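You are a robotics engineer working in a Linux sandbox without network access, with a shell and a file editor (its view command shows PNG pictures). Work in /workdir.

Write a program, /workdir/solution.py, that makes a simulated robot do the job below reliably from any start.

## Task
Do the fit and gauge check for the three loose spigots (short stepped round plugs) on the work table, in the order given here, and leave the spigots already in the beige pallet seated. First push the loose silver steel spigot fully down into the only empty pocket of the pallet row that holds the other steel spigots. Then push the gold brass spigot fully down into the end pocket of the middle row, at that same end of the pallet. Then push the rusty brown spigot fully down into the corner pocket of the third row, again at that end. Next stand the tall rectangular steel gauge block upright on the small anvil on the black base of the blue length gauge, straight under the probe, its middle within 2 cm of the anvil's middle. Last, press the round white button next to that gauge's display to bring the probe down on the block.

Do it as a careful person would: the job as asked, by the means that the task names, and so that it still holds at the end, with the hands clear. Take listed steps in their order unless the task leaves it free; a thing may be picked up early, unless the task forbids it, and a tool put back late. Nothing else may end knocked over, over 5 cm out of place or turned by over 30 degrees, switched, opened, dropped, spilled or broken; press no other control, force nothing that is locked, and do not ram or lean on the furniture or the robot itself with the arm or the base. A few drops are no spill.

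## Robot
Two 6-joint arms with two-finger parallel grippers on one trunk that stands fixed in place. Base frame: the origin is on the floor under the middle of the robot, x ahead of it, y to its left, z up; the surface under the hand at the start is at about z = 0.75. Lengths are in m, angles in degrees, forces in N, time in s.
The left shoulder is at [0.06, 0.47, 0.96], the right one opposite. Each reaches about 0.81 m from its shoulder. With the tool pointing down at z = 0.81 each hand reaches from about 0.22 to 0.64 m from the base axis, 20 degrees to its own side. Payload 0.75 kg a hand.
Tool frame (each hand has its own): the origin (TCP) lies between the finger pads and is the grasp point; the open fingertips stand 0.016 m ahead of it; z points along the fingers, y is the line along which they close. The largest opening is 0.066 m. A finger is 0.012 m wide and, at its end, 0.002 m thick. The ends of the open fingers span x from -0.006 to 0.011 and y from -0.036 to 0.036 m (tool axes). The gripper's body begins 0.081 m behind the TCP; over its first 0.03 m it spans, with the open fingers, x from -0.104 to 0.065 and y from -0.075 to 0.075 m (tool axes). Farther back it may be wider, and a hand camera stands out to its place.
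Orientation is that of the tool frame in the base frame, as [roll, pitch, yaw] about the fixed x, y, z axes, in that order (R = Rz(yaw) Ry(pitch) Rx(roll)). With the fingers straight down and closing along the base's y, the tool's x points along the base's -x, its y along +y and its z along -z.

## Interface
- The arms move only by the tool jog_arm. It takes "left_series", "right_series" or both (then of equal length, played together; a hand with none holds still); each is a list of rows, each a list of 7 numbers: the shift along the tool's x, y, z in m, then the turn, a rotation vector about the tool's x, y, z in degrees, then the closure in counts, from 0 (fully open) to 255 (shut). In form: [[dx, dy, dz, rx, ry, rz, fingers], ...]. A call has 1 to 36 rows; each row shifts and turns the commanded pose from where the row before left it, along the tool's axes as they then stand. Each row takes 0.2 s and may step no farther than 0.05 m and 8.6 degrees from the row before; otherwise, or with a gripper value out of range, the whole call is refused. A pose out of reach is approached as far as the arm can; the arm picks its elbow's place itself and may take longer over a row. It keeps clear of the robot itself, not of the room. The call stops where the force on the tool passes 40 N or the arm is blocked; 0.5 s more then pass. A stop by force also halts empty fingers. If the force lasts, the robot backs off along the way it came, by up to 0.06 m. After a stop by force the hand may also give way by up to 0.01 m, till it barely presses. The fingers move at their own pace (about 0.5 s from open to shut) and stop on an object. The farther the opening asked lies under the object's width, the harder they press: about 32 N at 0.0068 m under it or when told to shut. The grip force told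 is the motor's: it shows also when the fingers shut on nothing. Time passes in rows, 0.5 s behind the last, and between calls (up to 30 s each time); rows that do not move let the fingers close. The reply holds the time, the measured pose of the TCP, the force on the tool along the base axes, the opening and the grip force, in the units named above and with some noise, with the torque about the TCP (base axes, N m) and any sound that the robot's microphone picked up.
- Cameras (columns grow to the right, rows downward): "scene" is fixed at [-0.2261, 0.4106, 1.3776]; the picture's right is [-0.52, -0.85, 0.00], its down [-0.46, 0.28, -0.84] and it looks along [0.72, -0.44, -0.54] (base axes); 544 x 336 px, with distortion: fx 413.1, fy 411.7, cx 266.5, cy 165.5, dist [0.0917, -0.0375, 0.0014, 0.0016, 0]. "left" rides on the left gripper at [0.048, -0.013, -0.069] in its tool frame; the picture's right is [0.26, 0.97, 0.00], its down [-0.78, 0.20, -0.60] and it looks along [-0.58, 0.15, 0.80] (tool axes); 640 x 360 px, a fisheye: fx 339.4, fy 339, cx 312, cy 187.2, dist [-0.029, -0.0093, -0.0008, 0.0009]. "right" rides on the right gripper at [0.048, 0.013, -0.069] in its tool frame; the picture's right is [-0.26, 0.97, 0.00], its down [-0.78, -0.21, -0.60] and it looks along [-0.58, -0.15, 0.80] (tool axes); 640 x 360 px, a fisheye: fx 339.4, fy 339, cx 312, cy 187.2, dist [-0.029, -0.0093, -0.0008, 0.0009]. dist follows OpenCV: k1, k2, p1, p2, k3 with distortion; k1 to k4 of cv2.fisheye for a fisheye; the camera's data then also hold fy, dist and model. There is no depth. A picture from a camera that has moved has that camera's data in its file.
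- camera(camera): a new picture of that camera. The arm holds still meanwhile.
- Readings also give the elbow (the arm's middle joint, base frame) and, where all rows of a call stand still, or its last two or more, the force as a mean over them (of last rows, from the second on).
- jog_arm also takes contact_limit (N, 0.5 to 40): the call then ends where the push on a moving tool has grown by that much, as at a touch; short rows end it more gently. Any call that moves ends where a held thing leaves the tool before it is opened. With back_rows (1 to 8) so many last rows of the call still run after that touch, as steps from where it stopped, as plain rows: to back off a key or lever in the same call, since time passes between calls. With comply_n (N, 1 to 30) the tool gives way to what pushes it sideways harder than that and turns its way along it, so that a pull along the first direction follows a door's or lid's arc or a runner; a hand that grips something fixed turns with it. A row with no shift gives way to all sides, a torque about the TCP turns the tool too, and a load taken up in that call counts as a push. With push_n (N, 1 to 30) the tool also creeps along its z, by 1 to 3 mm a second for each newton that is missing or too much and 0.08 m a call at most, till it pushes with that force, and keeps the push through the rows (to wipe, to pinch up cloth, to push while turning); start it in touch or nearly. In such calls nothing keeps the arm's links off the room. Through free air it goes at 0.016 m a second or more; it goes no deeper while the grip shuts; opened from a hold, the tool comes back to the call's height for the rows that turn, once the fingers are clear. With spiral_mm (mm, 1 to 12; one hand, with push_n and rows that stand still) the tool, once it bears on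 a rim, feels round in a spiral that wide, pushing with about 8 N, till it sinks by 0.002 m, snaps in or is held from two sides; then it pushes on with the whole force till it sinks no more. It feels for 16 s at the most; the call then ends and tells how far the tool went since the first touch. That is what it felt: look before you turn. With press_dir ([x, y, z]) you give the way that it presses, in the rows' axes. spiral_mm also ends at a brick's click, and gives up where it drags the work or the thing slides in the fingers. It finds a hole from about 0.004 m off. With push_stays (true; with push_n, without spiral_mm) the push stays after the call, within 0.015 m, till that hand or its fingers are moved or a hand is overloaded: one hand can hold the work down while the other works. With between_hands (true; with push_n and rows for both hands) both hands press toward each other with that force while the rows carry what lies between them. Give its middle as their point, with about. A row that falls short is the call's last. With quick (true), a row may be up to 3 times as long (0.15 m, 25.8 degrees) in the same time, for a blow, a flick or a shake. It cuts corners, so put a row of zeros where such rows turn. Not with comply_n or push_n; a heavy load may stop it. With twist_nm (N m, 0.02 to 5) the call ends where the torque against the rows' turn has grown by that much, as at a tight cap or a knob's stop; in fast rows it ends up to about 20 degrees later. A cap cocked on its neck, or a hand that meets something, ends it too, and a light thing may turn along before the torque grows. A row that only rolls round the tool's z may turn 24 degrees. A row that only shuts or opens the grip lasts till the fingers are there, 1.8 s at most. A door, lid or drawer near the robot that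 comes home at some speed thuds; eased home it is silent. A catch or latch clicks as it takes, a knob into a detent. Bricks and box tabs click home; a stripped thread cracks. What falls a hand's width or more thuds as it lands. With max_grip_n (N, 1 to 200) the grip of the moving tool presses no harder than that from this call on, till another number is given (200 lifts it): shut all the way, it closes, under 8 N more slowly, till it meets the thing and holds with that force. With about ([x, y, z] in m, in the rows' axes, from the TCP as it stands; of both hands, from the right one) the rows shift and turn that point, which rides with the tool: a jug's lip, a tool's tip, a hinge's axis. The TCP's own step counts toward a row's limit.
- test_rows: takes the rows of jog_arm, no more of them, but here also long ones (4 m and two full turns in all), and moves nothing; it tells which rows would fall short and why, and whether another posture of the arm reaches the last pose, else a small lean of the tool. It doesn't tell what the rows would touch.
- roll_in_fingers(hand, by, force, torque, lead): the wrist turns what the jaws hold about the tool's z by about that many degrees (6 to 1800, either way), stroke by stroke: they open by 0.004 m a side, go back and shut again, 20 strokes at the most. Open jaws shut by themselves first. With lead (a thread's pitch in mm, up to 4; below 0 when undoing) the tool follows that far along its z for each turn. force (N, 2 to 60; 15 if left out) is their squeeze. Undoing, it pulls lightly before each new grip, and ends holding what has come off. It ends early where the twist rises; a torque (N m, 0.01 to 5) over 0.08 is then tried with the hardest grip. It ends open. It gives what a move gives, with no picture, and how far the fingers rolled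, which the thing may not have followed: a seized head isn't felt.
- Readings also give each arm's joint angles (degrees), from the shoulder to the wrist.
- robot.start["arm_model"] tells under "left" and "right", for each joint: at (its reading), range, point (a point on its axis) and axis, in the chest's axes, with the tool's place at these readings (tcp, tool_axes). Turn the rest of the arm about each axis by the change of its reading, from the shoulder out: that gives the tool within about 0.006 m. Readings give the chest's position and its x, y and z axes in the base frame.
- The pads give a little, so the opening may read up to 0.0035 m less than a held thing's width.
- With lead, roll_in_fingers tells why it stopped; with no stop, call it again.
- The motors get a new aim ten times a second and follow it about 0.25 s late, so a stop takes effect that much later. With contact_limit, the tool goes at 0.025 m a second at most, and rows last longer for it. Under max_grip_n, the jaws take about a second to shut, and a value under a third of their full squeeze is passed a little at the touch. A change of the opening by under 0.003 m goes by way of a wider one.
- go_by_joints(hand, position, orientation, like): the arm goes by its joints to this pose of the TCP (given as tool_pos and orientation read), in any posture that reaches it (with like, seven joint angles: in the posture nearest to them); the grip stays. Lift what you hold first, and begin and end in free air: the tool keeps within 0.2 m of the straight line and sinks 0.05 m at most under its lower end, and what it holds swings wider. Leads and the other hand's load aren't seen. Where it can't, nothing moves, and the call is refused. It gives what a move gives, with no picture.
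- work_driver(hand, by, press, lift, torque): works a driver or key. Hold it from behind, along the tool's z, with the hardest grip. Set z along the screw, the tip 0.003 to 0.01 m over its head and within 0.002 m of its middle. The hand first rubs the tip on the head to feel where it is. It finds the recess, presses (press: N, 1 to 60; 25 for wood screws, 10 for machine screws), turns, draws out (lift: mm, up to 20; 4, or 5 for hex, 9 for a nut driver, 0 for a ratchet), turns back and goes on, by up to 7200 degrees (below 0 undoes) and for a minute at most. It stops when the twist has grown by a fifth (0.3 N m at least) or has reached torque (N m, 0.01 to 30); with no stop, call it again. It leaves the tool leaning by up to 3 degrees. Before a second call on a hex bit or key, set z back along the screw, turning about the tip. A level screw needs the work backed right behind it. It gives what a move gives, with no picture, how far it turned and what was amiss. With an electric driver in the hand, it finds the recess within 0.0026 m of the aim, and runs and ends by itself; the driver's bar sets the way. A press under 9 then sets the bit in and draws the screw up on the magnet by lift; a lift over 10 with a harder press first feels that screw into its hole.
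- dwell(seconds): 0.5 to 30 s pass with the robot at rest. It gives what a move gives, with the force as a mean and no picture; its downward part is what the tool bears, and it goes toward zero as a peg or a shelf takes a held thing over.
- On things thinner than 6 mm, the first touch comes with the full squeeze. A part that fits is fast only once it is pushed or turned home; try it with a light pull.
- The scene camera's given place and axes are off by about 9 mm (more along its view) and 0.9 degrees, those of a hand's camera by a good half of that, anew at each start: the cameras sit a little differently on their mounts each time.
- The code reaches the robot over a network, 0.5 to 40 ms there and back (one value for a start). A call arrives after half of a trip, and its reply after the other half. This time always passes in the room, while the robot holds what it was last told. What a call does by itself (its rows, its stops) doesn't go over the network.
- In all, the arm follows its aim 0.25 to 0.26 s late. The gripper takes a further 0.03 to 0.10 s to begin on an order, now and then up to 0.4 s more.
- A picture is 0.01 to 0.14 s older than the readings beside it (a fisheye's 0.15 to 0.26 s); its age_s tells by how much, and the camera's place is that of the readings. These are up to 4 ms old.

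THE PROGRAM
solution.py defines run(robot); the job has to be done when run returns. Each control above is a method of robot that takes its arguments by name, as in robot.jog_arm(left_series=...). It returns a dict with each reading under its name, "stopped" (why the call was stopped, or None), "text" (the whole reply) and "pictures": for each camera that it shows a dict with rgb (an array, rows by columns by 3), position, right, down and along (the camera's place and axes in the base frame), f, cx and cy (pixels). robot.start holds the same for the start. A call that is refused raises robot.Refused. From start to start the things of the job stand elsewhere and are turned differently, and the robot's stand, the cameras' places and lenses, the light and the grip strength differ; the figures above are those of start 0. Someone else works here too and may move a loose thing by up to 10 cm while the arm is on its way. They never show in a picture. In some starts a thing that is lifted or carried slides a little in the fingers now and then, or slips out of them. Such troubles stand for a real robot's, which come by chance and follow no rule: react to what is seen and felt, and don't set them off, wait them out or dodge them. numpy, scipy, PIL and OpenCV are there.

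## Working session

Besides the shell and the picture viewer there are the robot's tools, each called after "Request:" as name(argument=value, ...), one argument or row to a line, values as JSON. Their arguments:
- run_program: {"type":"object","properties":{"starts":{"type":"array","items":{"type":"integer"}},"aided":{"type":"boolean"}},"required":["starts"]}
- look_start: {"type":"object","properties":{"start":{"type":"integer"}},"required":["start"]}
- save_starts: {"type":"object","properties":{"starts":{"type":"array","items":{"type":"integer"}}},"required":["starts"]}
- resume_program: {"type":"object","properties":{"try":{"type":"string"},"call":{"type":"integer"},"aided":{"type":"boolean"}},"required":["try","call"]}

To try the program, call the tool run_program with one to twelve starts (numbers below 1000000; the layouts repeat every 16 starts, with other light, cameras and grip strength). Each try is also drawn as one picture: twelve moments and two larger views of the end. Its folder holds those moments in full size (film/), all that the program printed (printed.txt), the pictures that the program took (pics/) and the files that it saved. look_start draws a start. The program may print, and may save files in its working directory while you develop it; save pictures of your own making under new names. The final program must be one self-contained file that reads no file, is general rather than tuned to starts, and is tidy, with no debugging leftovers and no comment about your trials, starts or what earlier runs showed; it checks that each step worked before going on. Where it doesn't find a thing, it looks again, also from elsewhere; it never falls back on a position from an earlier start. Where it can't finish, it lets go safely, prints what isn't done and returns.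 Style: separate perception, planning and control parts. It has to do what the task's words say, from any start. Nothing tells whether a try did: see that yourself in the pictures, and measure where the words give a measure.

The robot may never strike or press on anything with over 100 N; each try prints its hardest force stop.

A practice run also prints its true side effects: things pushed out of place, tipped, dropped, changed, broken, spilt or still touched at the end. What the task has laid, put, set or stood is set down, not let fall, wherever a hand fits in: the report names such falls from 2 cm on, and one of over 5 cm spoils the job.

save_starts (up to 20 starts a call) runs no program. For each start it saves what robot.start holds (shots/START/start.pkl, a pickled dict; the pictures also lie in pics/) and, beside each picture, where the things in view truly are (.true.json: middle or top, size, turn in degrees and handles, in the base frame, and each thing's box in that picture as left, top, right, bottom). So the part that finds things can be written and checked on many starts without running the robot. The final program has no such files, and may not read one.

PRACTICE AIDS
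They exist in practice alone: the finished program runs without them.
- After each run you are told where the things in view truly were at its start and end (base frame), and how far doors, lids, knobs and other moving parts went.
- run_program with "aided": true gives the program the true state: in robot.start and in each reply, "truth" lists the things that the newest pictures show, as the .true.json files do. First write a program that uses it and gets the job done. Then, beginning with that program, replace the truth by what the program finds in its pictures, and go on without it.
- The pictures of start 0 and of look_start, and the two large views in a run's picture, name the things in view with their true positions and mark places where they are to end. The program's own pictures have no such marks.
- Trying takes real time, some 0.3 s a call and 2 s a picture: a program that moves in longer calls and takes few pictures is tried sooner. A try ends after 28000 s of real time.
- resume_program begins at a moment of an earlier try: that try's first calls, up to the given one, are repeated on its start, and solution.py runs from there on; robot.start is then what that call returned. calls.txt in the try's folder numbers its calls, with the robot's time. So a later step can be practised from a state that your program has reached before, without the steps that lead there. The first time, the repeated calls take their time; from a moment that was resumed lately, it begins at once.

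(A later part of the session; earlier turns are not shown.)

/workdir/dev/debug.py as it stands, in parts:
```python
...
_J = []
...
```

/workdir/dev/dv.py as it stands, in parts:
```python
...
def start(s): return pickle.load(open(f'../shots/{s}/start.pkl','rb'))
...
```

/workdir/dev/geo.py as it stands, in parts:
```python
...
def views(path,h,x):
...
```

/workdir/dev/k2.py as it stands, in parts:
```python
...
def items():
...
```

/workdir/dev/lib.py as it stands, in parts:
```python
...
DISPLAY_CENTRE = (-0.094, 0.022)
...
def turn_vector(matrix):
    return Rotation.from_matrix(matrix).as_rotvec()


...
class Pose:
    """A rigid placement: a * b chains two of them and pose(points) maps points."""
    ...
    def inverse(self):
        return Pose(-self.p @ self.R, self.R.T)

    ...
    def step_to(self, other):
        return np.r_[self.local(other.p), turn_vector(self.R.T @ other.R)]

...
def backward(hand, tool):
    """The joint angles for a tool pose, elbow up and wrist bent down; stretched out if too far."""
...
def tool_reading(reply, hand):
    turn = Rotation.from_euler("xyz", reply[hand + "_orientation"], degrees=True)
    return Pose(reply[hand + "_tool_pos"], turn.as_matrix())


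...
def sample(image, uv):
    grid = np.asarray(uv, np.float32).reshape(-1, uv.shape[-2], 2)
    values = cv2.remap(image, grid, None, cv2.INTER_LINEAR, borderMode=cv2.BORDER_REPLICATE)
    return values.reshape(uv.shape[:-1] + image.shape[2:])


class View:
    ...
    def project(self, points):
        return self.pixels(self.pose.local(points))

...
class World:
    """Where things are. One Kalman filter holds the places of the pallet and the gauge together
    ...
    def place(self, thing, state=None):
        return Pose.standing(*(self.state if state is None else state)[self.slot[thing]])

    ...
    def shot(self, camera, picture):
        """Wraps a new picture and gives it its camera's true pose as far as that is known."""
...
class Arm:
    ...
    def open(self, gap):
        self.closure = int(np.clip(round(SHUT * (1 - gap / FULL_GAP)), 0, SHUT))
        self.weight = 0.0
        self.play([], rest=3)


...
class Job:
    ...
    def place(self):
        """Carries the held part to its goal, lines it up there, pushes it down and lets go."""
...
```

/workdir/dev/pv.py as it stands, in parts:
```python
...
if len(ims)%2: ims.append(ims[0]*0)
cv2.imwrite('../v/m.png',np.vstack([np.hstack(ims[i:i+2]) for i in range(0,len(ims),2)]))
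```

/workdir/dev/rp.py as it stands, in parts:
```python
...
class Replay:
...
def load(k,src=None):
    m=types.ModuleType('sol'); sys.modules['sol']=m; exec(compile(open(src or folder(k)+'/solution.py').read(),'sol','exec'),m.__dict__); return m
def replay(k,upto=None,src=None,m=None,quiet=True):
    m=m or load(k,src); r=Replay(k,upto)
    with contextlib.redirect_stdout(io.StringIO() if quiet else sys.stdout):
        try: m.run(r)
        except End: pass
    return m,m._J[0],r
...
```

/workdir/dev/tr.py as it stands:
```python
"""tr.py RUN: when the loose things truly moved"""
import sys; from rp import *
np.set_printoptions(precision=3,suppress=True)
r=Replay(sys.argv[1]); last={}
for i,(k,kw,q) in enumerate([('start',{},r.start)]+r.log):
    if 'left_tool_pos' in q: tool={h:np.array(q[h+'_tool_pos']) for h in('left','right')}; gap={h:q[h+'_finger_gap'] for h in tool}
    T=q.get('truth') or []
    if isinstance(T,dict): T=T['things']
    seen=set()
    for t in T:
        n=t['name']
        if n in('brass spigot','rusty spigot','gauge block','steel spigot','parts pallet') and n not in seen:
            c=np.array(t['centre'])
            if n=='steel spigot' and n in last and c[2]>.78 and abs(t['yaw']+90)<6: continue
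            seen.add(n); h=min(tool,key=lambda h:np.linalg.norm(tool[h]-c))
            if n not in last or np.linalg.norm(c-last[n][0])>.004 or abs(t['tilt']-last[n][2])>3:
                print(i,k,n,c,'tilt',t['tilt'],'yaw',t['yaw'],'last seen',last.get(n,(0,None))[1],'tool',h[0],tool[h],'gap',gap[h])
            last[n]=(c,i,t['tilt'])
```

```bash
cd /workdir/dev && cat > m1.py <<'E'
from rp import *
import lib as L
np.set_printoptions(precision=2,suppress=True,linewidth=200)
for k in ('009_start3','009_start12'):
    r=Replay(k); last=r.start
    def cam(p):
        u,_,vt=np.linalg.svd(np.array([p[k] for k in("right","down","along")],float).T); return L.Pose(p['position'],u@vt)
    m0={h:L.tool_reading(r.start,h).inverse()*cam(r.start['pictures'][h]) for h in L.HANDS}
    print(k,{h:m0[h].p*1e3 for h in m0})
    for i,(n,kw,q) in enumerate(r.log):
        if n=='camera':
            h=kw['camera']
            if i<12: print([a for a in q])
            if h in L.HANDS and i%2:
                m=L.tool_reading(last,h).inverse()*cam(q['pictures'][h]); s=m0[h].step_to(m)
                t=L.tool_reading(last,h); t2=cam(q['pictures'][h])*m0[h].inverse()
                print(i+1,h[0],'base mm',(t2.p-t.p)*1e3,'deg',L.turn_vector(t2.R@t.R.T)/L.DEG,'dj',(L.backward(h,t2)-L.backward(h,t))/L.DEG,'j',(L.backward(h,t)/L.DEG).round(),'rep-j',np.delete(last[h+'_joint angles'],2)-L.backward(h,t)/L.DEG)
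        else: last=q
E
python m1.py
```

```text
009_start3 {'left': array([ 47.63, -11.72, -69.69]), 'right': array([ 48.58,  13.06, -68.61])}
['stopped', 'text', 'taken', 'truth', 'pictures']
['stopped', 'text', 'taken', 'truth', 'pictures']
8 l base mm [-0.74  0.53  0.28] deg [ 0.12 -0.    0.08] dj [-0.08 -0.11  0.1   0.07  0.11 -0.18] j [-55.  11.  91.   0.  78.  -3.] rep-j [110.78   0.05  -0.07  -0.41   0.1    5.62]
['stopped', 'text', 'taken', 'truth', 'pictures']
10 l base mm [ 0.38 -0.23  0.1 ] deg [0.01 0.03 0.03] dj [ 0.04  0.07 -0.12 -0.02  0.08  0.  ] j [-56.   9. 106.  -6.  51. -60.] rep-j [112.81   0.1   -0.08  12.54   0.03 120.49]
['stopped', 'text', 'taken', 'truth', 'pictures']
12 l base mm [-0.28  1.5  -0.18] deg [ 0.15 -0.08  0.06] dj [ 0.04 -0.18  0.29  0.18 -0.07 -0.08] j [-43.  13.  97.   1.  67.  64.] rep-j [  85.56    0.1    -0.08   -2.49   -0.04 -128.8 ]
14 l base mm [-0.71  0.62 -0.11] deg [0.11 0.08 0.05] dj [-0.03 -0.08  0.16 -0.02  0.06 -0.08] j [-64.  31.  71.   1.  76.  -3.] rep-j [128.18   0.2   -0.19  -2.66   0.13   6.01]
16 l base mm [ 0.03  1.12 -0.51] deg [ 0.11 -0.04  0.08] dj [ 0.01 -0.29  0.66  0.28 -0.18 -0.31] j [-67.  56.  37.  37.  50.  37.] rep-j [134.23   0.24  -0.35 -74.61   0.17 -73.34]
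20 l base mm [-0.73  0.02  0.82] deg [ 0.05  0.11 -0.  ] dj [-0.04 -0.1   0.    0.03  0.16 -0.16] j [-61.  50.  59. -28.  42.  -8.] rep-j [121.42   0.09  -0.15  56.81   0.14  15.82]
28 r base mm [-0.02  0.69 -0.  ] deg [-0.06 -0.07  0.05] dj [ 0.08  0.13 -0.2  -0.09  0.08  0.05] j [60. 19. 79.  0. 82.  3.] rep-j [ 0.01  0.03 -0.01  0.02 -0.01 -0.07]
30 r base mm [-0.81  1.21  0.18] deg [-0.03 -0.11 -0.02] dj [ 0.18  0.17 -0.33 -0.13  0.17  0.19] j [ 65.  38.  61.  -8.  75. -55.] rep-j [-0.03  0.15 -0.16  0.01  0.13 -0.06]
32 r base mm [-0.24 -0.29  0.19] deg [-0.01  0.08  0.08] dj [-0.03 -0.05  0.03  0.08  0.08 -0.13] j [56. 15. 95.  4. 63. 63.] rep-j [ 0.02  0.17 -0.17  0.01  0.09 -0.16]
34 r base mm [-0.18  0.7  -0.2 ] deg [-0.07 -0.04  0.01] dj [ 0.09  0.14 -0.19 -0.06  0.09  0.09] j [62. 24. 81. -2. 78.  5.] rep-j [-0.06  0.08 -0.03 -0.01 -0.   -0.01]
36 r base mm [-0.39 -0.05  0.07] deg [-0.07  0.02  0.06] dj [ 0.03 -0.05  0.05 -0.07  0.04  0.01] j [14. 18. 98.  7. 58. -4.] rep-j [ 0.05  0.07 -0.03 -0.03 -0.03 -0.08]
40 r base mm [-0.65  0.9  -0.05] deg [-0.15  0.04  0.09] dj [ 0.2   0.09 -0.12 -0.09  0.17  0.16] j [ 40.  19. 108.  -2.  57. -16.] rep-j [ 0.02  0.08 -0.2  -0.03  0.14 -0.12]
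52 r base mm [-0.47  0.87  0.03] deg [-0.11 -0.03  0.05] dj [ 0.19  0.05 -0.1  -0.13  0.1   0.23] j [ 41.  29. 107.  -2.  48. -26.] rep-j [ 0.08  0.1  -0.15 -0.02  0.07  0.04]
56 r base mm [-0.17  0.8  -0.21] deg [-0.11 -0.    0.07] dj [ 0.15  0.12 -0.15 -0.11  0.11  0.15] j [ 41.  23. 109.  -2.  48. -26.] rep-j [-0.03  0.13 -0.13 -0.04  0.06 -0.11]
58 r base mm [-0.27  1.04 -0.06] deg [-0.04 -0.11  0.04] dj [ 0.15  0.1  -0.18 -0.11  0.05  0.17] j [57. 30. 95. -2. 64. -9.] rep-j [-0.01  0.12 -0.04  0.01 -0.05 -0.06]
66 r base mm [-0.33  1.06  0.38] deg [-0.05 -0.01 -0.02] dj [ 0.13  0.08 -0.24 -0.03  0.2   0.17] j [ 57.  30. 100.  -2.  54.  -8.] rep-j [ 0.01  0.06 -0.08  0.02  0.11 -0.01]
70 r base mm [-0.24  0.91  0.36] deg [-0.04 -0.07  0.03] dj [ 0.13  0.06 -0.18 -0.1   0.12  0.16] j [ 58.  21. 103.  -2.  54.  -8.] rep-j [-0.01  0.12 -0.13  0.03  0.05 -0.05]
74 r base mm [-0.19 -0.    0.13] deg [-0.06  0.01  0.05] dj [ 0.06 -0.02 -0.01 -0.05  0.08  0.05] j [ 43.  -2. 137.  -2.  49.  24.] rep-j [ 0.05  0.05 -0.06 -0.09  0.   -0.02]
82 r base mm [-0.19 -0.04  0.13] deg [-0.02  0.    0.01] dj [ 0.03 -0.04  0.02 -0.02  0.03  0.04] j [ 41.   7. 140.  -2.  33.  24.] rep-j [ 0.01  0.02 -0.05 -0.03 -0.07 -0.06]
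86 r base mm [-0.31 -0.03 -0.02] deg [-0.01  0.09 -0.05] dj [ 0.    0.01 -0.    0.1   0.07 -0.04] j [ 41.  13. 137.  -2.  33.  24.] rep-j [-0.03  0.14 -0.09  0.09  0.06 -0.16]
98 r base mm [-0.14  0.42  0.03] deg [-0.01 -0.01  0.04] dj [ 0.05  0.03 -0.07 -0.02  0.04  0.02] j [50. 32. 93. -1. 56. 23.] rep-j [ 0.05  0.14 -0.05  0.06 -0.03 -0.1 ]
104 r base mm [-0.14  0.39  0.23] deg [-0.09 -0.    0.02] dj [ 0.07  0.05 -0.14 -0.07  0.16  0.08] j [50. 35. 91. -2. 56. 23.] rep-j [-0.02  0.13 -0.16  0.02  0.08 -0.03]
108 r base mm [-0.07  0.31  0.14] deg [-0.04 -0.   -0.03] dj [ 0.05  0.03 -0.09 -0.04  0.09  0.1 ] j [50. 27. 94. -2. 56. 23.] rep-j [ 0.03  0.16 -0.07  0.05  0.03 -0.01]
112 r base mm [-0.21  0.19 -0.23] deg [-0.03  0.   -0.  ] dj [ 0.06  0.02  0.03 -0.03 -0.04  0.09] j [ 23.   4. 130.  -2.  50.   3.] rep-j [-0.02  0.11 -0.09  0.04 -0.08 -0.02]
122 r base mm [-0.13  0.43 -0.24] deg [-0.09  0.03 -0.01] dj [ 0.13  0.08 -0.05 -0.11  0.04  0.23] j [ 23.  11. 133.  -1.  36.   4.] rep-j [ 0.03  0.12 -0.04 -0.09 -0.01  0.06]
126 r base mm [-0.14  0.22 -0.09] deg [-0.03  0.05  0.01] dj [ 0.05  0.04 -0.03  0.    0.06  0.04] j [ 23.  16. 131.  -1.  36.   3.] rep-j [-0.02  0.19 -0.15  0.    0.02 -0.06]
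130 r base mm [-0.35  0.3  -0.14] deg [-0.02  0.09 -0.03] dj [ 0.07  0.04 -0.02  0.02  0.07  0.08] j [ 24.   9. 133.  -1.  36.   4.] rep-j [-0.01  0.12 -0.09  0.12  0.03 -0.1 ]
132 r base mm [-0.23  0.54  0.03] deg [-0.04 -0.    0.04] dj [ 0.07  0.06 -0.11 -0.03  0.08  0.04] j [43. 44. 67. -2. 70. 16.] rep-j [ 0.03  0.16 -0.16 -0.03  0.01 -0.08]
140 r base mm [-0.01  0.5  -0.05] deg [-0.04  0.08 -0.03] dj [ 0.03  0.14 -0.25  0.03  0.2   0.05] j [42. 47. 67. -0. 68. 14.] rep-j [-0.04  0.2  -0.17  0.06  0.08 -0.09]
144 r base mm [-0.24  0.44 -0.04] deg [-0.09  0.06 -0.04] dj [ 0.07  0.1  -0.18 -0.03  0.18  0.11] j [42. 40. 71. -0. 69. 14.] rep-j [-0.04  0.19 -0.23 -0.04  0.06  0.03]
150 r base mm [-1.67  1.02 -0.82] deg [ 0.09 -0.17  0.08] dj [0.46 0.29 0.2  0.02 0.57 0.51] j [  39.   18.  149. -137.   46.   -5.] rep-j [-0.02  0.21 -0.08 -0.06  0.12 -0.01]
154 r base mm [-1.82  1.11 -0.92] deg [ 0.11 -0.11 -0.01] dj [0.51 0.28 0.15 0.18 0.48 0.48] j [  39.   24.  147. -137.   47.   -5.] rep-j [ 0.01  0.11 -0.21  0.17 -0.06 -0.15]
160 r base mm [-2.04  0.93 -0.79] deg [ 0.08 -0.13  0.04] dj [0.51 0.23 0.24 0.14 0.54 0.47] j [  40.   18.  149. -136.   46.   -5.] rep-j [ 0.03  0.18 -0.09  0.06  0.06 -0.08]
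162 r base mm [-1.44  1.32 -0.5 ] deg [ 0.1  -0.18  0.09] dj [ 0.19 -0.1   0.41 -0.69 -0.07  0.91] j [ 28.  42.  83. -73.  34. -79.] rep-j [-0.04  0.11 -0.2  -0.01 -0.05  0.01]
166 r base mm [-1.57  1.48 -0.7 ] deg [ 0.11 -0.18  0.09] dj [ 0.22 -0.07  0.42 -0.74 -0.06  1.  ] j [ 28.  44.  84. -74.  34. -78.] rep-j [ 0.01  0.16 -0.14 -0.13  0.02  0.15]
170 r base mm [-1.68  1.07 -0.73] deg [ 0.06 -0.19  0.09] dj [ 0.19 -0.1   0.5  -0.86 -0.06  1.08] j [ 28.  44.  84. -75.  34. -78.] rep-j [-0.01  0.11 -0.19 -0.19 -0.02  0.04]
182 r base mm [-2.01 -0.    0.21] deg [ 0.17 -0.02 -0.01] dj [-0.01 -0.41  0.73  0.21 -0.37 -0.13] j [ 14.  37.  78.   6.  63. 132.] rep-j [ 0.01  0.1  -0.    0.06 -0.08 -0.04]
188 r base mm [-1.62  0.15 -0.3 ] deg [ 0.18 -0.03  0.07] dj [-0.   -0.27  0.6   0.23 -0.38 -0.23] j [ 14.  41.  79.   7.  57. 130.] rep-j [ 0.04  0.1  -0.12  0.01 -0.02 -0.08]
190 r base mm [-1.51  0.06  0.06] deg [ 0.21 -0.05 -0.02] dj [-0.03 -0.31  0.61  0.26 -0.38 -0.18] j [ 14.  42.  79.   7.  57. 130.] rep-j [ 0.02  0.09 -0.1   0.05 -0.11 -0.05]
192 r base mm [-1.83 -0.1   0.11] deg [ 0.14 -0.04  0.02] dj [-0.01 -0.37  0.66  0.18 -0.36 -0.15] j [ 14.  35.  82.   7.  57. 130.] rep-j [-0.03  0.07 -0.05 -0.03 -0.03 -0.03]
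009_start12 {'left': array([ 48.29, -12.88, -69.68]), 'right': array([ 47.06,  12.  , -69.05])}
['stopped', 'text', 'taken', 'truth', 'pictures']
['stopped', 'text', 'taken', 'truth', 'pictures']
8 r base mm [-0.61 -0.9  -0.58] deg [-0.07  0.11  0.03] dj [-0.02 -0.1   0.25  0.06 -0.03 -0.06] j [58.  9. 94. -0. 77.  3.] rep-j [-0.02  0.11 -0.08  0.01  0.07 -0.05]
['stopped', 'text', 'taken', 'truth', 'pictures']
10 r base mm [ 0.15 -1.83 -0.36] deg [-0.19  0.04  0.08] dj [-0.09 -0.22  0.45 -0.06 -0.04 -0.16] j [ 59.  39.  56.   4.  84. -68.] rep-j [ 0.03  0.12 -0.1  -0.07 -0.05 -0.01]
['stopped', 'text', 'taken', 'truth', 'pictures']
12 r base mm [-0.04 -0.08 -0.22] deg [-0.01  0.04 -0.03] dj [-0.01  0.02  0.02  0.03 -0.    0.  ] j [ 53.   5. 108.  10.  55.  55.] rep-j [-0.03  0.13 -0.04  0.12 -0.03 -0.1 ]
14 r base mm [-0.7  -0.77 -0.32] deg [-0.08  0.12  0.  ] dj [ 0.   -0.08  0.18  0.07  0.03 -0.02] j [59. 13. 98.  3. 67. -2.] rep-j [ 0.    0.13 -0.16 -0.    0.04 -0.02]
16 r base mm [-0.35 -0.23 -0.33] deg [-0.    0.08  0.03] dj [-0.03  0.01  0.05  0.03  0.04 -0.07] j [ 13.  15. 102.  11.  52. -12.] rep-j [-0.01  0.14 -0.14 -0.03  0.1  -0.07]
20 r base mm [-0.46 -0.62 -0.33] deg [ 0.02  0.03 -0.02] dj [-0.09 -0.06  0.16  0.05 -0.08 -0.1 ] j [ 23.   4. 122.   3.  52.  -2.] rep-j [-0.07  0.1  -0.11  0.03 -0.04 -0.03]
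26 r base mm [-0.36 -0.03 -0.42] deg [0.04 0.03 0.  ] dj [-0.01  0.    0.1   0.07 -0.09 -0.07] j [ 21.  14. 115.   3.  49.   7.] rep-j [-0.04  0.14 -0.07  0.   -0.08 -0.06]
34 r base mm [-0.47 -0.19 -0.35] deg [-0.02  0.02  0.  ] dj [ 0.01 -0.01  0.1  -0.02 -0.07  0.01] j [ 21.  17. 120.   4.  38.   8.] rep-j [-0.01  0.12 -0.04 -0.04  0.04  0.02]
36 r base mm [-1.   -0.59 -0.39] deg [-0.01  0.15  0.01] dj [ 0.01 -0.05  0.19  0.15 -0.04 -0.11] j [ 53.  19. 114.   5.  47.  13.] rep-j [ 0.02  0.11 -0.11  0.12  0.02 -0.15]
52 r base mm [-0.53 -0.36 -0.23] deg [-0.    0.04 -0.02] dj [ 0.02 -0.03  0.13  0.05 -0.07 -0.  ] j [ 54.  20. 118.   4.  39.  15.] rep-j [ 0.04  0.14 -0.15 -0.01  0.02  0.01]
56 r base mm [-0.6  -0.68 -0.2 ] deg [0.02 0.07 0.01] dj [-0.03 -0.09  0.19  0.13 -0.06 -0.13] j [ 53.  10. 122.   4.  39.  15.] rep-j [-0.04  0.04 -0.09  0.01  0.04 -0.07]
80 r base mm [-0.66 -1.18 -0.25] deg [-0.06  0.09  0.01] dj [-0.06 -0.1   0.25  0.04 -0.04 -0.1 ] j [ 46.  26. 107.   4.  43. -17.] rep-j [ 0.01  0.07 -0.05  0.   -0.01 -0.05]
84 r base mm [-0.64 -1.15 -0.33] deg [-0.06  0.04  0.06] dj [-0.05 -0.12  0.26  0.   -0.07 -0.11] j [ 46.  17. 110.   4.  44. -17.] rep-j [ 0.04  0.04 -0.07 -0.06  0.02 -0.02]
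102 r base mm [-0.55 -0.29 -0.35] deg [0.02 0.09 0.04] dj [-0.02 -0.03  0.13  0.1  -0.04 -0.11] j [37. 34. 89.  4. 54.  7.] rep-j [-0.03  0.09 -0.12  0.11  0.02 -0.05]
110 r base mm [-0.73 -0.65 -0.43] deg [-0.05  0.03  0.02] dj [-0.   -0.08  0.25 -0.02 -0.12 -0.02] j [37. 36. 88.  6. 53.  5.] rep-j [ 0.03  0.11 -0.08 -0.02  0.01 -0.02]
114 r base mm [-0.91 -0.42 -0.17] deg [-0.01  0.06 -0.01] dj [ 0.01 -0.12  0.24  0.04 -0.08  0.  ] j [37. 28. 91.  5. 53.  5.] rep-j [ 0.05  0.1  -0.08 -0.01 -0.02  0.06]
120 r base mm [ 0.52  0.31 -0.45] deg [-0.04 -0.12  0.04] dj [ 0.06  0.08 -0.03 -0.07 -0.15  0.04] j [12. 23. 99.  4. 57. 67.] rep-j [-0.06  0.12 -0.03 -0.02 -0.07 -0.14]
136 r base mm [ 0.42  0.67 -0.12] deg [-0.01 -0.13  0.03] dj [ 0.11  0.04 -0.03 -0.07 -0.14  0.13] j [ 15.  16. 120.   2.  38.  56.] rep-j [ 0.04  0.12 -0.08  0.08 -0.11 -0.09]
152 r base mm [ 0.2  -1.59  0.28] deg [-0.19  0.09 -0.09] dj [-0.21 -0.03  0.05 -0.01  0.09 -0.21] j [ 42.  29. 129. -71.  50. -34.] rep-j [-0.06  0.06 -0.11 -0.06  0.02 -0.04]
156 r base mm [ 0.08 -1.94  0.19] deg [-0.24  0.07 -0.13] dj [-0.22 -0.02  0.08 -0.05  0.12 -0.14] j [ 42.  23. 131. -71.  50. -34.] rep-j [-0.05  0.16 -0.07 -0.03  0.11  0.01]
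158 r base mm [ 0.64 -1.71 -0.04] deg [-0.23  0.04 -0.08] dj [-0.15  0.05 -0.08  0.06  0.12 -0.29] j [ 26.  40.  89. -72.  29. -83.] rep-j [ 0.01  0.12 -0.13 -0.16 -0.01  0.09]
162 r base mm [ 0.77 -1.8   0.3 ] deg [-0.24  0.01 -0.11] dj [-0.15  0.03 -0.1   0.09  0.15 -0.32] j [ 26.  41.  89. -74.  29. -81.] rep-j [ 0.04  0.17 -0.19 -0.04  0.04 -0.11]
164 r base mm [ 0.96 -1.49  0.28] deg [-0.26  0.01 -0.17] dj [-0.11  0.1  -0.23  0.2   0.27 -0.39] j [ 26.  41.  89. -72.  29. -83.] rep-j [-0.01  0.17 -0.16 -0.08  0.13 -0.01]
176 r base mm [ 1.54 -0.29 -0.22] deg [-0.11 -0.16 -0.08] dj [-0.01  0.18 -0.29 -0.18 -0.05  0.14] j [ 12.  34.  84.  12.  55. 121.] rep-j [ 0.02  0.06 -0.02  0.08 -0.11 -0.01]
180 r base mm [ 1.45 -0.66  0.08] deg [-0.12 -0.09 -0.03] dj [-0.06  0.16 -0.33 -0.19  0.09  0.1 ] j [ 12.  37.  86.  14.  49. 120.] rep-j [-0.05  0.11 -0.13  0.09 -0.02 -0.07]
184 r base mm [ 1.69 -0.43  0.05] deg [-0.14 -0.08 -0.03] dj [-0.03  0.22 -0.44 -0.24  0.15  0.16] j [ 12.  37.  85.  13.  49. 121.] rep-j [ 0.02  0.19 -0.16  0.02 -0.02 -0.06]
186 r base mm [ 1.12 -0.66 -0.15] deg [-0.1  -0.08 -0.01] dj [-0.06  0.13 -0.24 -0.16  0.04  0.04] j [ 12.  39.  85.  13.  49. 121.] rep-j [-0.03  0.07 -0.04  0.16 -0.04 -0.15]
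188 r base mm [ 1.48 -0.54  0.18] deg [-0.18 -0.08 -0.03] dj [-0.02  0.18 -0.37 -0.29  0.13  0.18] j [ 12.  31.  88.  13.  49. 121.] rep-j [ 0.07  0.13 -0.18  0.03  0.07  0.03]
```

```bash
cd /workdir/dev && cat > d1.py <<'E'
from rp import *
import pickle
out=[]
for k in ('009_start3','009_start12','009_start0','009_start2'):
    m=load(k); views=[]
    tr=m.World.track
    def track(self,shot,tr=tr):
        s=tr(self,shot)
        if 'gauge' in s and shot.view.fisheye: views.append((m._J[0].robot.n,shot.view,self.place('gauge')))
        return s
    m.World.track=track
    replay(k,m=m)
    row=[]
    for n,v,g in views[:2]+views[-4:]:
        y,x=np.meshgrid(np.arange(0.036,-0.036,-0.0004),np.arange(0.017,-0.017,-0.0004))
        pts=g(np.dstack([x+m.DISPLAY_CENTRE[0],y+m.DISPLAY_CENTRE[1],np.full_like(x,m.PANEL_TOP)]))
        im=np.clip(m.sample(v.rgb,v.project(pts)),0,255).astype(np.uint8)[:,:,::-1].copy()
        cv2.putText(im,str(n),(2,12),0,.4,(0,255,255),1); row.append(im)
    while len(row)<6: row.append(row[0]*0)
    out.append(np.hstack(row))
cv2.imwrite('../v/m.png',np.vstack(out))
E
time python d1.py; python - <<'E'
import pickle
s,log=pickle.load(open('/workdir/runs/009_start3/log.pkl','rb'))
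T=log[-1][2]['truth']
T=T['things'] if isinstance(T,dict) else T
for t in T: print({k:v for k,v in t.items() if k not in('box',)})
print(log[188][2]['text'])
E
```

```text
{'name': 'steel spigot', 'centre': [0.282, -0.116, 0.783], 'size': [0.04, 0.04, 0.03], 'yaw': 105.0, 'tilt': 0, 'foot_top_z': [0.768, 0.798]}
{'name': 'fifth front pallet pocket', 'top': [0.285, -0.116, 0.767], 'size': [0.046, 0.046], 'yaw': -90.0}
{'name': 'brass spigot', 'centre': [0.352, -0.115, 0.783], 'size': [0.04, 0.04, 0.03], 'yaw': 130.0, 'tilt': 0, 'foot_top_z': [0.768, 0.798]}
{'name': 'fifth middle pallet pocket', 'top': [0.353, -0.116, 0.767], 'size': [0.046, 0.046], 'yaw': -90.0}
{'name': 'rusty spigot', 'centre': [0.445, -0.118, 0.783], 'size': [0.04, 0.04, 0.03], 'yaw': 160.0, 'tilt': 0, 'foot_top_z': [0.768, 0.798]}
{'name': 'fifth back pallet pocket', 'top': [0.447, -0.116, 0.767], 'size': [0.046, 0.046], 'yaw': -90.0}
{'name': 'gauge block', 'centre': [0.645, -0.283, 0.81], 'size': [0.035, 0.03, 0.05], 'yaw': -12.0, 'tilt': 0, 'foot_top_z': [0.785, 0.835]}
{'name': 'gauge anvil', 'top': [0.65, -0.285, 0.785], 'size': [0.032, 0.032], 'yaw': -90.0}
{'name': 'white measure button', 'centre': [0.556, -0.32, 0.776], 'handles': [[0.556, -0.32, 0.781]], 'moves': 'slides', 'axis': [0.0, 0.0, -1.0], 'now': -0.0, 'shut_open': [0.0, 0.004]}
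{'name': 'green wheel button', 'centre': [0.565, -0.445, 0.814], 'handles': [[0.565, -0.445, 0.819]], 'moves': 'slides', 'axis': [0.0, 0.0, -1.0], 'now': -0.0, 'shut_open': [0.0, 0.004]}
{'name': 'red stop button', 'centre': [0.565, -0.5, 0.814], 'handles': [[0.565, -0.5, 0.819]], 'moves': 'slides', 'axis': [0.0, 0.0, -1.0], 'now': -0.0, 'shut_open': [0.0, 0.004]}
{'name': 'blue cycle button', 'centre': [0.565, -0.555, 0.814], 'handles': [[0.565, -0.555, 0.819]], 'moves': 'slides', 'axis': [0.0, 0.0, -1.0], 'now': -0.0, 'shut_open': [0.0, 0.004]}
{'name': 'steel spigot', 'centre': [0.285, 0.172, 0.783], 'size': [0.04, 0.04, 0.03], 'yaw': -90.0, 'tilt': 0, 'foot_top_z': [0.768, 0.798]}
{'name': 'hatch switch', 'centre': [0.565, -0.625, 0.822], 'handles': [[0.565, -0.625, 0.828]], 'moves': 'turns', 'axis': [0.0, 0.0, -1.0], 'pivot': [0.565, -0.625, 0.81], 'now': 0.0, 'shut_open': [0.0, 90.0]}
clock: 312.9
left_tool_pos: [0.2629, 0.4715, 1.0919]
left_orientation: [179.3, 3.9, -179.8]
left_ft_force: [0.2, -0.3, 0.7]
left_mean force: [0.35, 0.04, 0.08]
left_torque: [-0.01, -0.01, 0.0]
left_finger_gap: 0.0661
left_gripper_force: 0.0
left_joint angles: [0.3, -31.7, 0.0, 113.1, -0.7, 94.8, 0.4]
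left_elbow: [-0.0472, 0.4709, 1.2461]
right_tool_pos: [0.5488, -0.325, 0.7907]
right_orientation: [-177.5, -5.9, 60.4]
right_ft_force: [-17.7, -4.9, 17.4]
right_mean force: [-17.02, -4.37, 17.42]
right_torque: [0.08, -0.42, -0.07]
right_finger_gap: 0.0
right_gripper_force: 19.3
right_joint angles: [14.2, 41.8, 0.0, 79.2, 7.2, 56.8, 129.8]
right_elbow: [0.297, -0.41, 1.144]
right joints allow a turn about the tool's z of: [40.0, -300.0]
chest position: [-0.0002, 0.0001, 0.96]
chest axes: [[1.0, 0.0, 0.0004], [0.0, 1.0, -0.0001], [-0.0004, 0.0001, 1.0]]
heard: click
real	1m48.288s
user	1m47.495s
sys	0m1.128s
```

View /workdir/v/m.png

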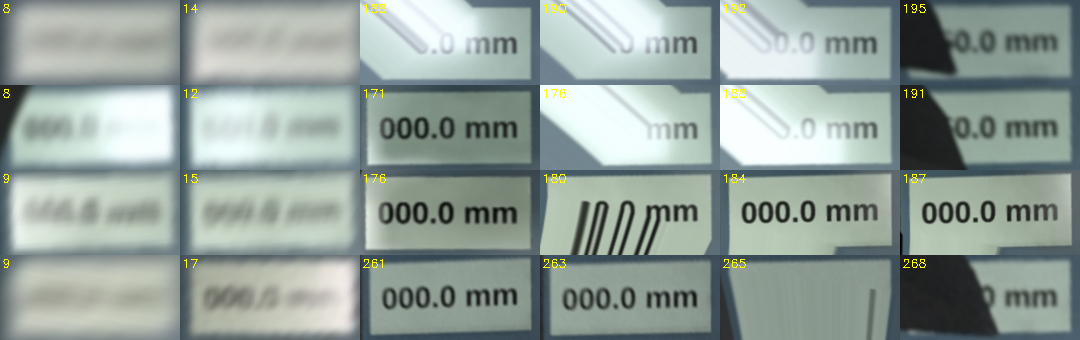

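```bash
cd /workdir/dev && for k in 009_start3 009_start12 009_start2; do echo $k; python tr.py $k | cut -c1-150; done; grep -v drive ../runs/009_start2/printed.txt | grep -n -i -E "setback|grasp|spots" ; grep -v drive ../runs/009_start12/printed.txt | grep -n -i -E "setback|grasp|spots"
```

```text
009_start3
0 start steel spigot [ 0.358 -0.215  0.765] tilt 0 yaw 106.0 last seen None tool r [ 0.305 -0.442  1.049] gap 0.0661
0 start brass spigot [ 0.253 -0.295  0.765] tilt 0 yaw 121.0 last seen None tool r [ 0.305 -0.442  1.049] gap 0.0661
0 start rusty spigot [ 0.329 -0.354  0.765] tilt 0 yaw 152.0 last seen None tool r [ 0.305 -0.442  1.049] gap 0.0661
0 start gauge block [ 0.389 -0.336  0.775] tilt 0 yaw -1.0 last seen None tool r [ 0.305 -0.442  1.049] gap 0.0661
7 jog_arm parts pallet [0.385 0.028 0.765] tilt 0 yaw -90.0 last seen None tool l [0.294 0.132 0.98 ] gap 0.0661
55 jog_arm steel spigot [ 0.357 -0.213  0.796] tilt 3 yaw 106.0 last seen 54 tool r [ 0.361 -0.215  0.81 ] gap 0.0294
57 jog_arm steel spigot [ 0.283 -0.115  0.808] tilt 4 yaw 105.0 last seen 56 tool r [ 0.291 -0.119  0.823] gap 0.0294
59 jog_arm steel spigot [ 0.283 -0.119  0.8  ] tilt 2 yaw 104.0 last seen 58 tool r [ 0.289 -0.123  0.814] gap 0.0294
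60 jog_arm steel spigot [ 0.283 -0.116  0.803] tilt 2 yaw 104.0 last seen 59 tool r [ 0.289 -0.12   0.817] gap 0.0294
64 jog_arm steel spigot [ 0.283 -0.117  0.784] tilt 0 yaw 104.0 last seen 63 tool r [ 0.29  -0.121  0.798] gap 0.0294
90 jog_arm brass spigot [ 0.253 -0.296  0.796] tilt 5 yaw 121.0 last seen 89 tool r [ 0.257 -0.302  0.808] gap 0.029
92 jog_arm brass spigot [ 0.35  -0.118  0.805] tilt 1 yaw 130.0 last seen 91 tool r [ 0.355 -0.124  0.819] gap 0.029
94 jog_arm brass spigot [ 0.353 -0.116  0.798] tilt 3 yaw 130.0 last seen 93 tool r [ 0.357 -0.122  0.811] gap 0.029
97 jog_arm brass spigot [ 0.351 -0.117  0.8  ] tilt 3 yaw 130.0 last seen 96 tool r [ 0.355 -0.124  0.813] gap 0.029
102 jog_arm brass spigot [ 0.352 -0.115  0.784] tilt 2 yaw 130.0 last seen 101 tool r [ 0.357 -0.121  0.797] gap 0.029
129 jog_arm rusty spigot [ 0.33  -0.351  0.796] tilt 5 yaw 151.0 last seen 128 tool r [ 0.332 -0.354  0.81 ] gap 0.029
131 jog_arm rusty spigot [ 0.446 -0.114  0.807] tilt 2 yaw 159.0 last seen 130 tool r [ 0.449 -0.119  0.821] gap 0.029
133 jog_arm rusty spigot [ 0.447 -0.114  0.802] tilt 2 yaw 159.0 last seen 132 tool r [ 0.451 -0.119  0.817] gap 0.029
138 jog_arm rusty spigot [ 0.446 -0.115  0.784] tilt 1 yaw 159.0 last seen 137 tool r [ 0.45  -0.12   0.799] gap 0.029
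159 jog_arm gauge block [ 0.39  -0.331  0.806] tilt 4 yaw -1.0 last seen 158 tool r [ 0.396 -0.322  0.827] gap 0.0297
161 jog_arm gauge block [ 0.646 -0.282  0.826] tilt 1 yaw -13.0 last seen 160 tool r [ 0.644 -0.282  0.841] gap 0.0297
163 jog_arm gauge block [ 0.646 -0.282  0.816] tilt 1 yaw -13.0 last seen 162 tool r [ 0.645 -0.283  0.832] gap 0.0297
009_start12
0 start steel spigot [ 0.403 -0.332  0.765] tilt 0 yaw 105.0 last seen None tool r [ 0.329 -0.449  1.123] gap 0.0659
0 start brass spigot [ 0.297 -0.266  0.765] tilt 0 yaw -180.0 last seen None tool r [ 0.329 -0.449  1.123] gap 0.0659
0 start rusty spigot [ 0.287 -0.353  0.765] tilt 0 yaw 75.0 last seen None tool r [ 0.329 -0.449  1.123] gap 0.0659
0 start gauge block [ 0.481 -0.368  0.775] tilt 0 yaw 31.0 last seen None tool r [ 0.329 -0.449  1.123] gap 0.0659
7 jog_arm parts pallet [ 0.38  -0.025  0.765] tilt 0 yaw -91.0 last seen None tool r [ 0.272 -0.132  0.982] gap 0.0659
33 jog_arm steel spigot [ 0.403 -0.332  0.794] tilt 4 yaw 105.0 last seen 32 tool r [ 0.404 -0.332  0.81 ] gap 0.0292
35 jog_arm steel spigot [ 0.277 -0.165  0.806] tilt 2 yaw 130.0 last seen 34 tool r [ 0.276 -0.161  0.822] gap 0.0292
37 jog_arm steel spigot [ 0.275 -0.167  0.8  ] tilt 4 yaw 130.0 last seen 36 tool r [ 0.274 -0.164  0.817] gap 0.0292
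40 jog_arm steel spigot [ 0.277 -0.166  0.801] tilt 4 yaw 130.0 last seen 39 tool r [ 0.276 -0.163  0.817] gap 0.0292
50 jog_arm steel spigot [ 0.274 -0.169  0.784] tilt 2 yaw 130.0 last seen 49 tool r [ 0.273 -0.166  0.799] gap 0.0292
68 jog_arm brass spigot [ 0.298 -0.268  0.794] tilt 4 yaw -180.0 last seen 67 tool r [ 0.297 -0.265  0.808] gap 0.0292
70 jog_arm brass spigot [ 0.343 -0.171  0.807] tilt 3 yaw 178.0 last seen 69 tool r [ 0.342 -0.165  0.821] gap 0.0292
72 jog_arm brass spigot [ 0.344 -0.171  0.8  ] tilt 3 yaw 178.0 last seen 71 tool r [ 0.343 -0.167  0.815] gap 0.0292
78 jog_arm brass spigot [ 0.343 -0.169  0.784] tilt 2 yaw 178.0 last seen 77 tool r [ 0.342 -0.166  0.798] gap 0.0292
94 jog_arm rusty spigot [ 0.289 -0.352  0.796] tilt 6 yaw 76.0 last seen 93 tool r [ 0.288 -0.35   0.812] gap 0.0292
96 jog_arm rusty spigot [ 0.437 -0.17   0.807] tilt 1 yaw 75.0 last seen 95 tool r [ 0.437 -0.166  0.823] gap 0.0292
98 jog_arm rusty spigot [ 0.436 -0.172  0.798] tilt 2 yaw 75.0 last seen 97 tool r [ 0.437 -0.17   0.815] gap 0.0292
99 jog_arm rusty spigot [ 0.44  -0.17   0.801] tilt 2 yaw 75.0 last seen 98 tool r [ 0.441 -0.168  0.819] gap 0.0292
108 jog_arm rusty spigot [ 0.437 -0.172  0.784] tilt 2 yaw 75.0 last seen 107 tool r [ 0.438 -0.17   0.8  ] gap 0.0292
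130 jog_arm gauge block [ 0.484 -0.367  0.805] tilt 3 yaw 31.0 last seen 129 tool r [ 0.484 -0.371  0.824] gap 0.0348
132 jog_arm gauge block [ 0.414 -0.37   0.807] tilt 0 yaw 45.0 last seen 131 tool r [ 0.416 -0.372  0.825] gap 0.0348
134 jog_arm gauge block [ 0.413 -0.369  0.8  ] tilt 4 yaw 45.0 last seen 133 tool r [ 0.415 -0.372  0.819] gap 0.0348
137 jog_arm gauge block [ 0.412 -0.37   0.778] tilt 1 yaw 45.0 last seen 136 tool r [ 0.414 -0.373  0.797] gap 0.0348
155 jog_arm gauge block [ 0.412 -0.369  0.806] tilt 4 yaw 45.0 last seen 154 tool r [ 0.392 -0.37   0.808] gap 0.0348
157 jog_arm gauge block [ 0.645 -0.29   0.825] tilt 1 yaw 76.0 last seen 156 tool r [ 0.629 -0.294  0.831] gap 0.0348
159 jog_arm gauge block [ 0.647 -0.288  0.816] tilt 0 yaw 77.0 last seen 158 tool r [ 0.63  -0.293  0.821] gap 0.0348
160 jog_arm gauge block [ 0.644 -0.286  0.814] tilt 0 yaw 77.0 last seen 159 tool r [ 0.628 -0.291  0.82 ] gap 0.0348
009_start2
0 start steel spigot [ 0.394 -0.167  0.765] tilt 0 yaw -29.0 last seen None tool l [0.288 0.036 1.044] gap 0.066
0 start brass spigot [ 0.301 -0.179  0.765] tilt 0 yaw -46.0 last seen None tool l [0.288 0.036 1.044] gap 0.066
0 start rusty spigot [ 0.31  -0.273  0.765] tilt 0 yaw 32.0 last seen None tool r [ 0.344 -0.338  1.123] gap 0.066
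0 start gauge block [ 0.481 -0.164  0.775] tilt 0 yaw -112.0 last seen None tool l [0.288 0.036 1.044] gap 0.066
0 start parts pallet [0.435 0.155 0.765] tilt 0 yaw -90.0 last seen None tool l [0.288 0.036 1.044] gap 0.066
47 jog_arm steel spigot [ 0.394 -0.165  0.796] tilt 3 yaw -29.0 last seen 46 tool r [ 0.398 -0.164  0.81 ] gap 0.0293
49 jog_arm steel spigot [0.336 0.013 0.81 ] tilt 1 yaw -19.0 last seen 48 tool r [0.34  0.015 0.824] gap 0.0293
51 jog_arm steel spigot [0.334 0.012 0.801] tilt 3 yaw -19.0 last seen 50 tool r [0.338 0.013 0.814] gap 0.0293
56 jog_arm steel spigot [0.335 0.012 0.785] tilt 2 yaw -19.0 last seen 55 tool r [0.339 0.013 0.799] gap 0.0293
66 jog_arm brass spigot [ 0.379 -0.174  0.765] tilt 0 yaw -53.0 last seen 65 tool r [ 0.3   -0.178  0.799] gap 0.0493
132 jog_arm brass spigot [ 0.379 -0.172  0.795] tilt 3 yaw -53.0 last seen 131 tool r [ 0.379 -0.171  0.807] gap 0.0293
134 jog_arm brass spigot [0.406 0.011 0.809] tilt 1 yaw -42.0 last seen 133 tool r [0.407 0.011 0.822] gap 0.0293
136 jog_arm brass spigot [0.404 0.011 0.801] tilt 1 yaw -41.0 last seen 135 tool r [0.405 0.011 0.814] gap 0.0293
140 jog_arm brass spigot [0.401 0.009 0.783] tilt 1 yaw -41.0 last seen 139 tool r [0.402 0.01  0.796] gap 0.0293
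190 jog_arm rusty spigot [ 0.311 -0.273  0.796] tilt 5 yaw 32.0 last seen 189 tool r [ 0.306 -0.273  0.808] gap 0.0293
192 jog_arm rusty spigot [0.498 0.011 0.81 ] tilt 1 yaw -6.0 last seen 191 tool r [0.495 0.01  0.822] gap 0.0293
194 jog_arm rusty spigot [0.498 0.011 0.798] tilt 1 yaw -6.0 last seen 193 tool r [0.495 0.011 0.81 ] gap 0.0293
203 jog_arm rusty spigot [0.502 0.014 0.791] tilt 1 yaw -6.0 last seen 202 tool r [0.499 0.013 0.802] gap 0.0293
204 jog_arm rusty spigot [0.501 0.013 0.79 ] tilt 6 yaw -6.0 last seen 203 tool r [0.497 0.013 0.801] gap 0.0295
207 jog_arm rusty spigot [0.499 0.014 0.787] tilt 12 yaw -7.0 last seen 206 tool r [0.497 0.012 0.8  ] gap 0.0495
220 jog_arm gauge block [ 0.482 -0.16   0.805] tilt 3 yaw -112.0 last seen 219 tool r [ 0.475 -0.15   0.821] gap 0.0348
222 jog_arm gauge block [ 0.702 -0.232  0.829] tilt 1 yaw -90.0 last seen 221 tool r [ 0.691 -0.226  0.841] gap 0.0348
224 jog_arm gauge block [ 0.696 -0.234  0.813] tilt 1 yaw -90.0 last seen 223 tool r [ 0.685 -0.228  0.825] gap 0.0348
238 jog_arm gauge block [ 0.696 -0.233  0.811] tilt 0 yaw -90.0 last seen 237 tool r [ 0.686 -0.228  0.824] gap 0.0348
13:grasp steel spigot right 0.9945286030772842 True
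42:grasp brass spigot right 0.7840822403442149 True
47:SETBACK the brass spigot isn't where it was
51:grasp brass spigot right 0.7505917858935597 True
58:SETBACK the brass spigot isn't where it was
62:grasp brass spigot right 1.688697574654731 True
69:SETBACK the brass spigot isn't where it was
73:grasp brass spigot right 1.6576124612729428 True
80:SETBACK the brass spigot isn't where it was
84:grasp brass spigot right 1.5097380877407691 True
107:grasp rusty spigot right 1.886104759804452 True
110:SETBACK the rusty spigot isn't where it was
115:grasp rusty spigot right 2.0518984907779796 True
120:SETBACK the rusty spigot isn't where it was
124:grasp rusty spigot right 2.841420532644494 True
129:SETBACK the rusty spigot isn't where it was
133:grasp rusty spigot right 2.9075346316455573 True
159:grasp gauge block right 3.688011307267564 True
13:grasp steel spigot right 0.46794362601453965 True
45:grasp brass spigot right 0.4300481131570355 True
71:grasp rusty spigot right 0.4399196467494475 True
98:spots 12
99:grasp gauge block right 0.13287382126358047 False
122:grasp gauge block right 3.8041595833554753 True
```

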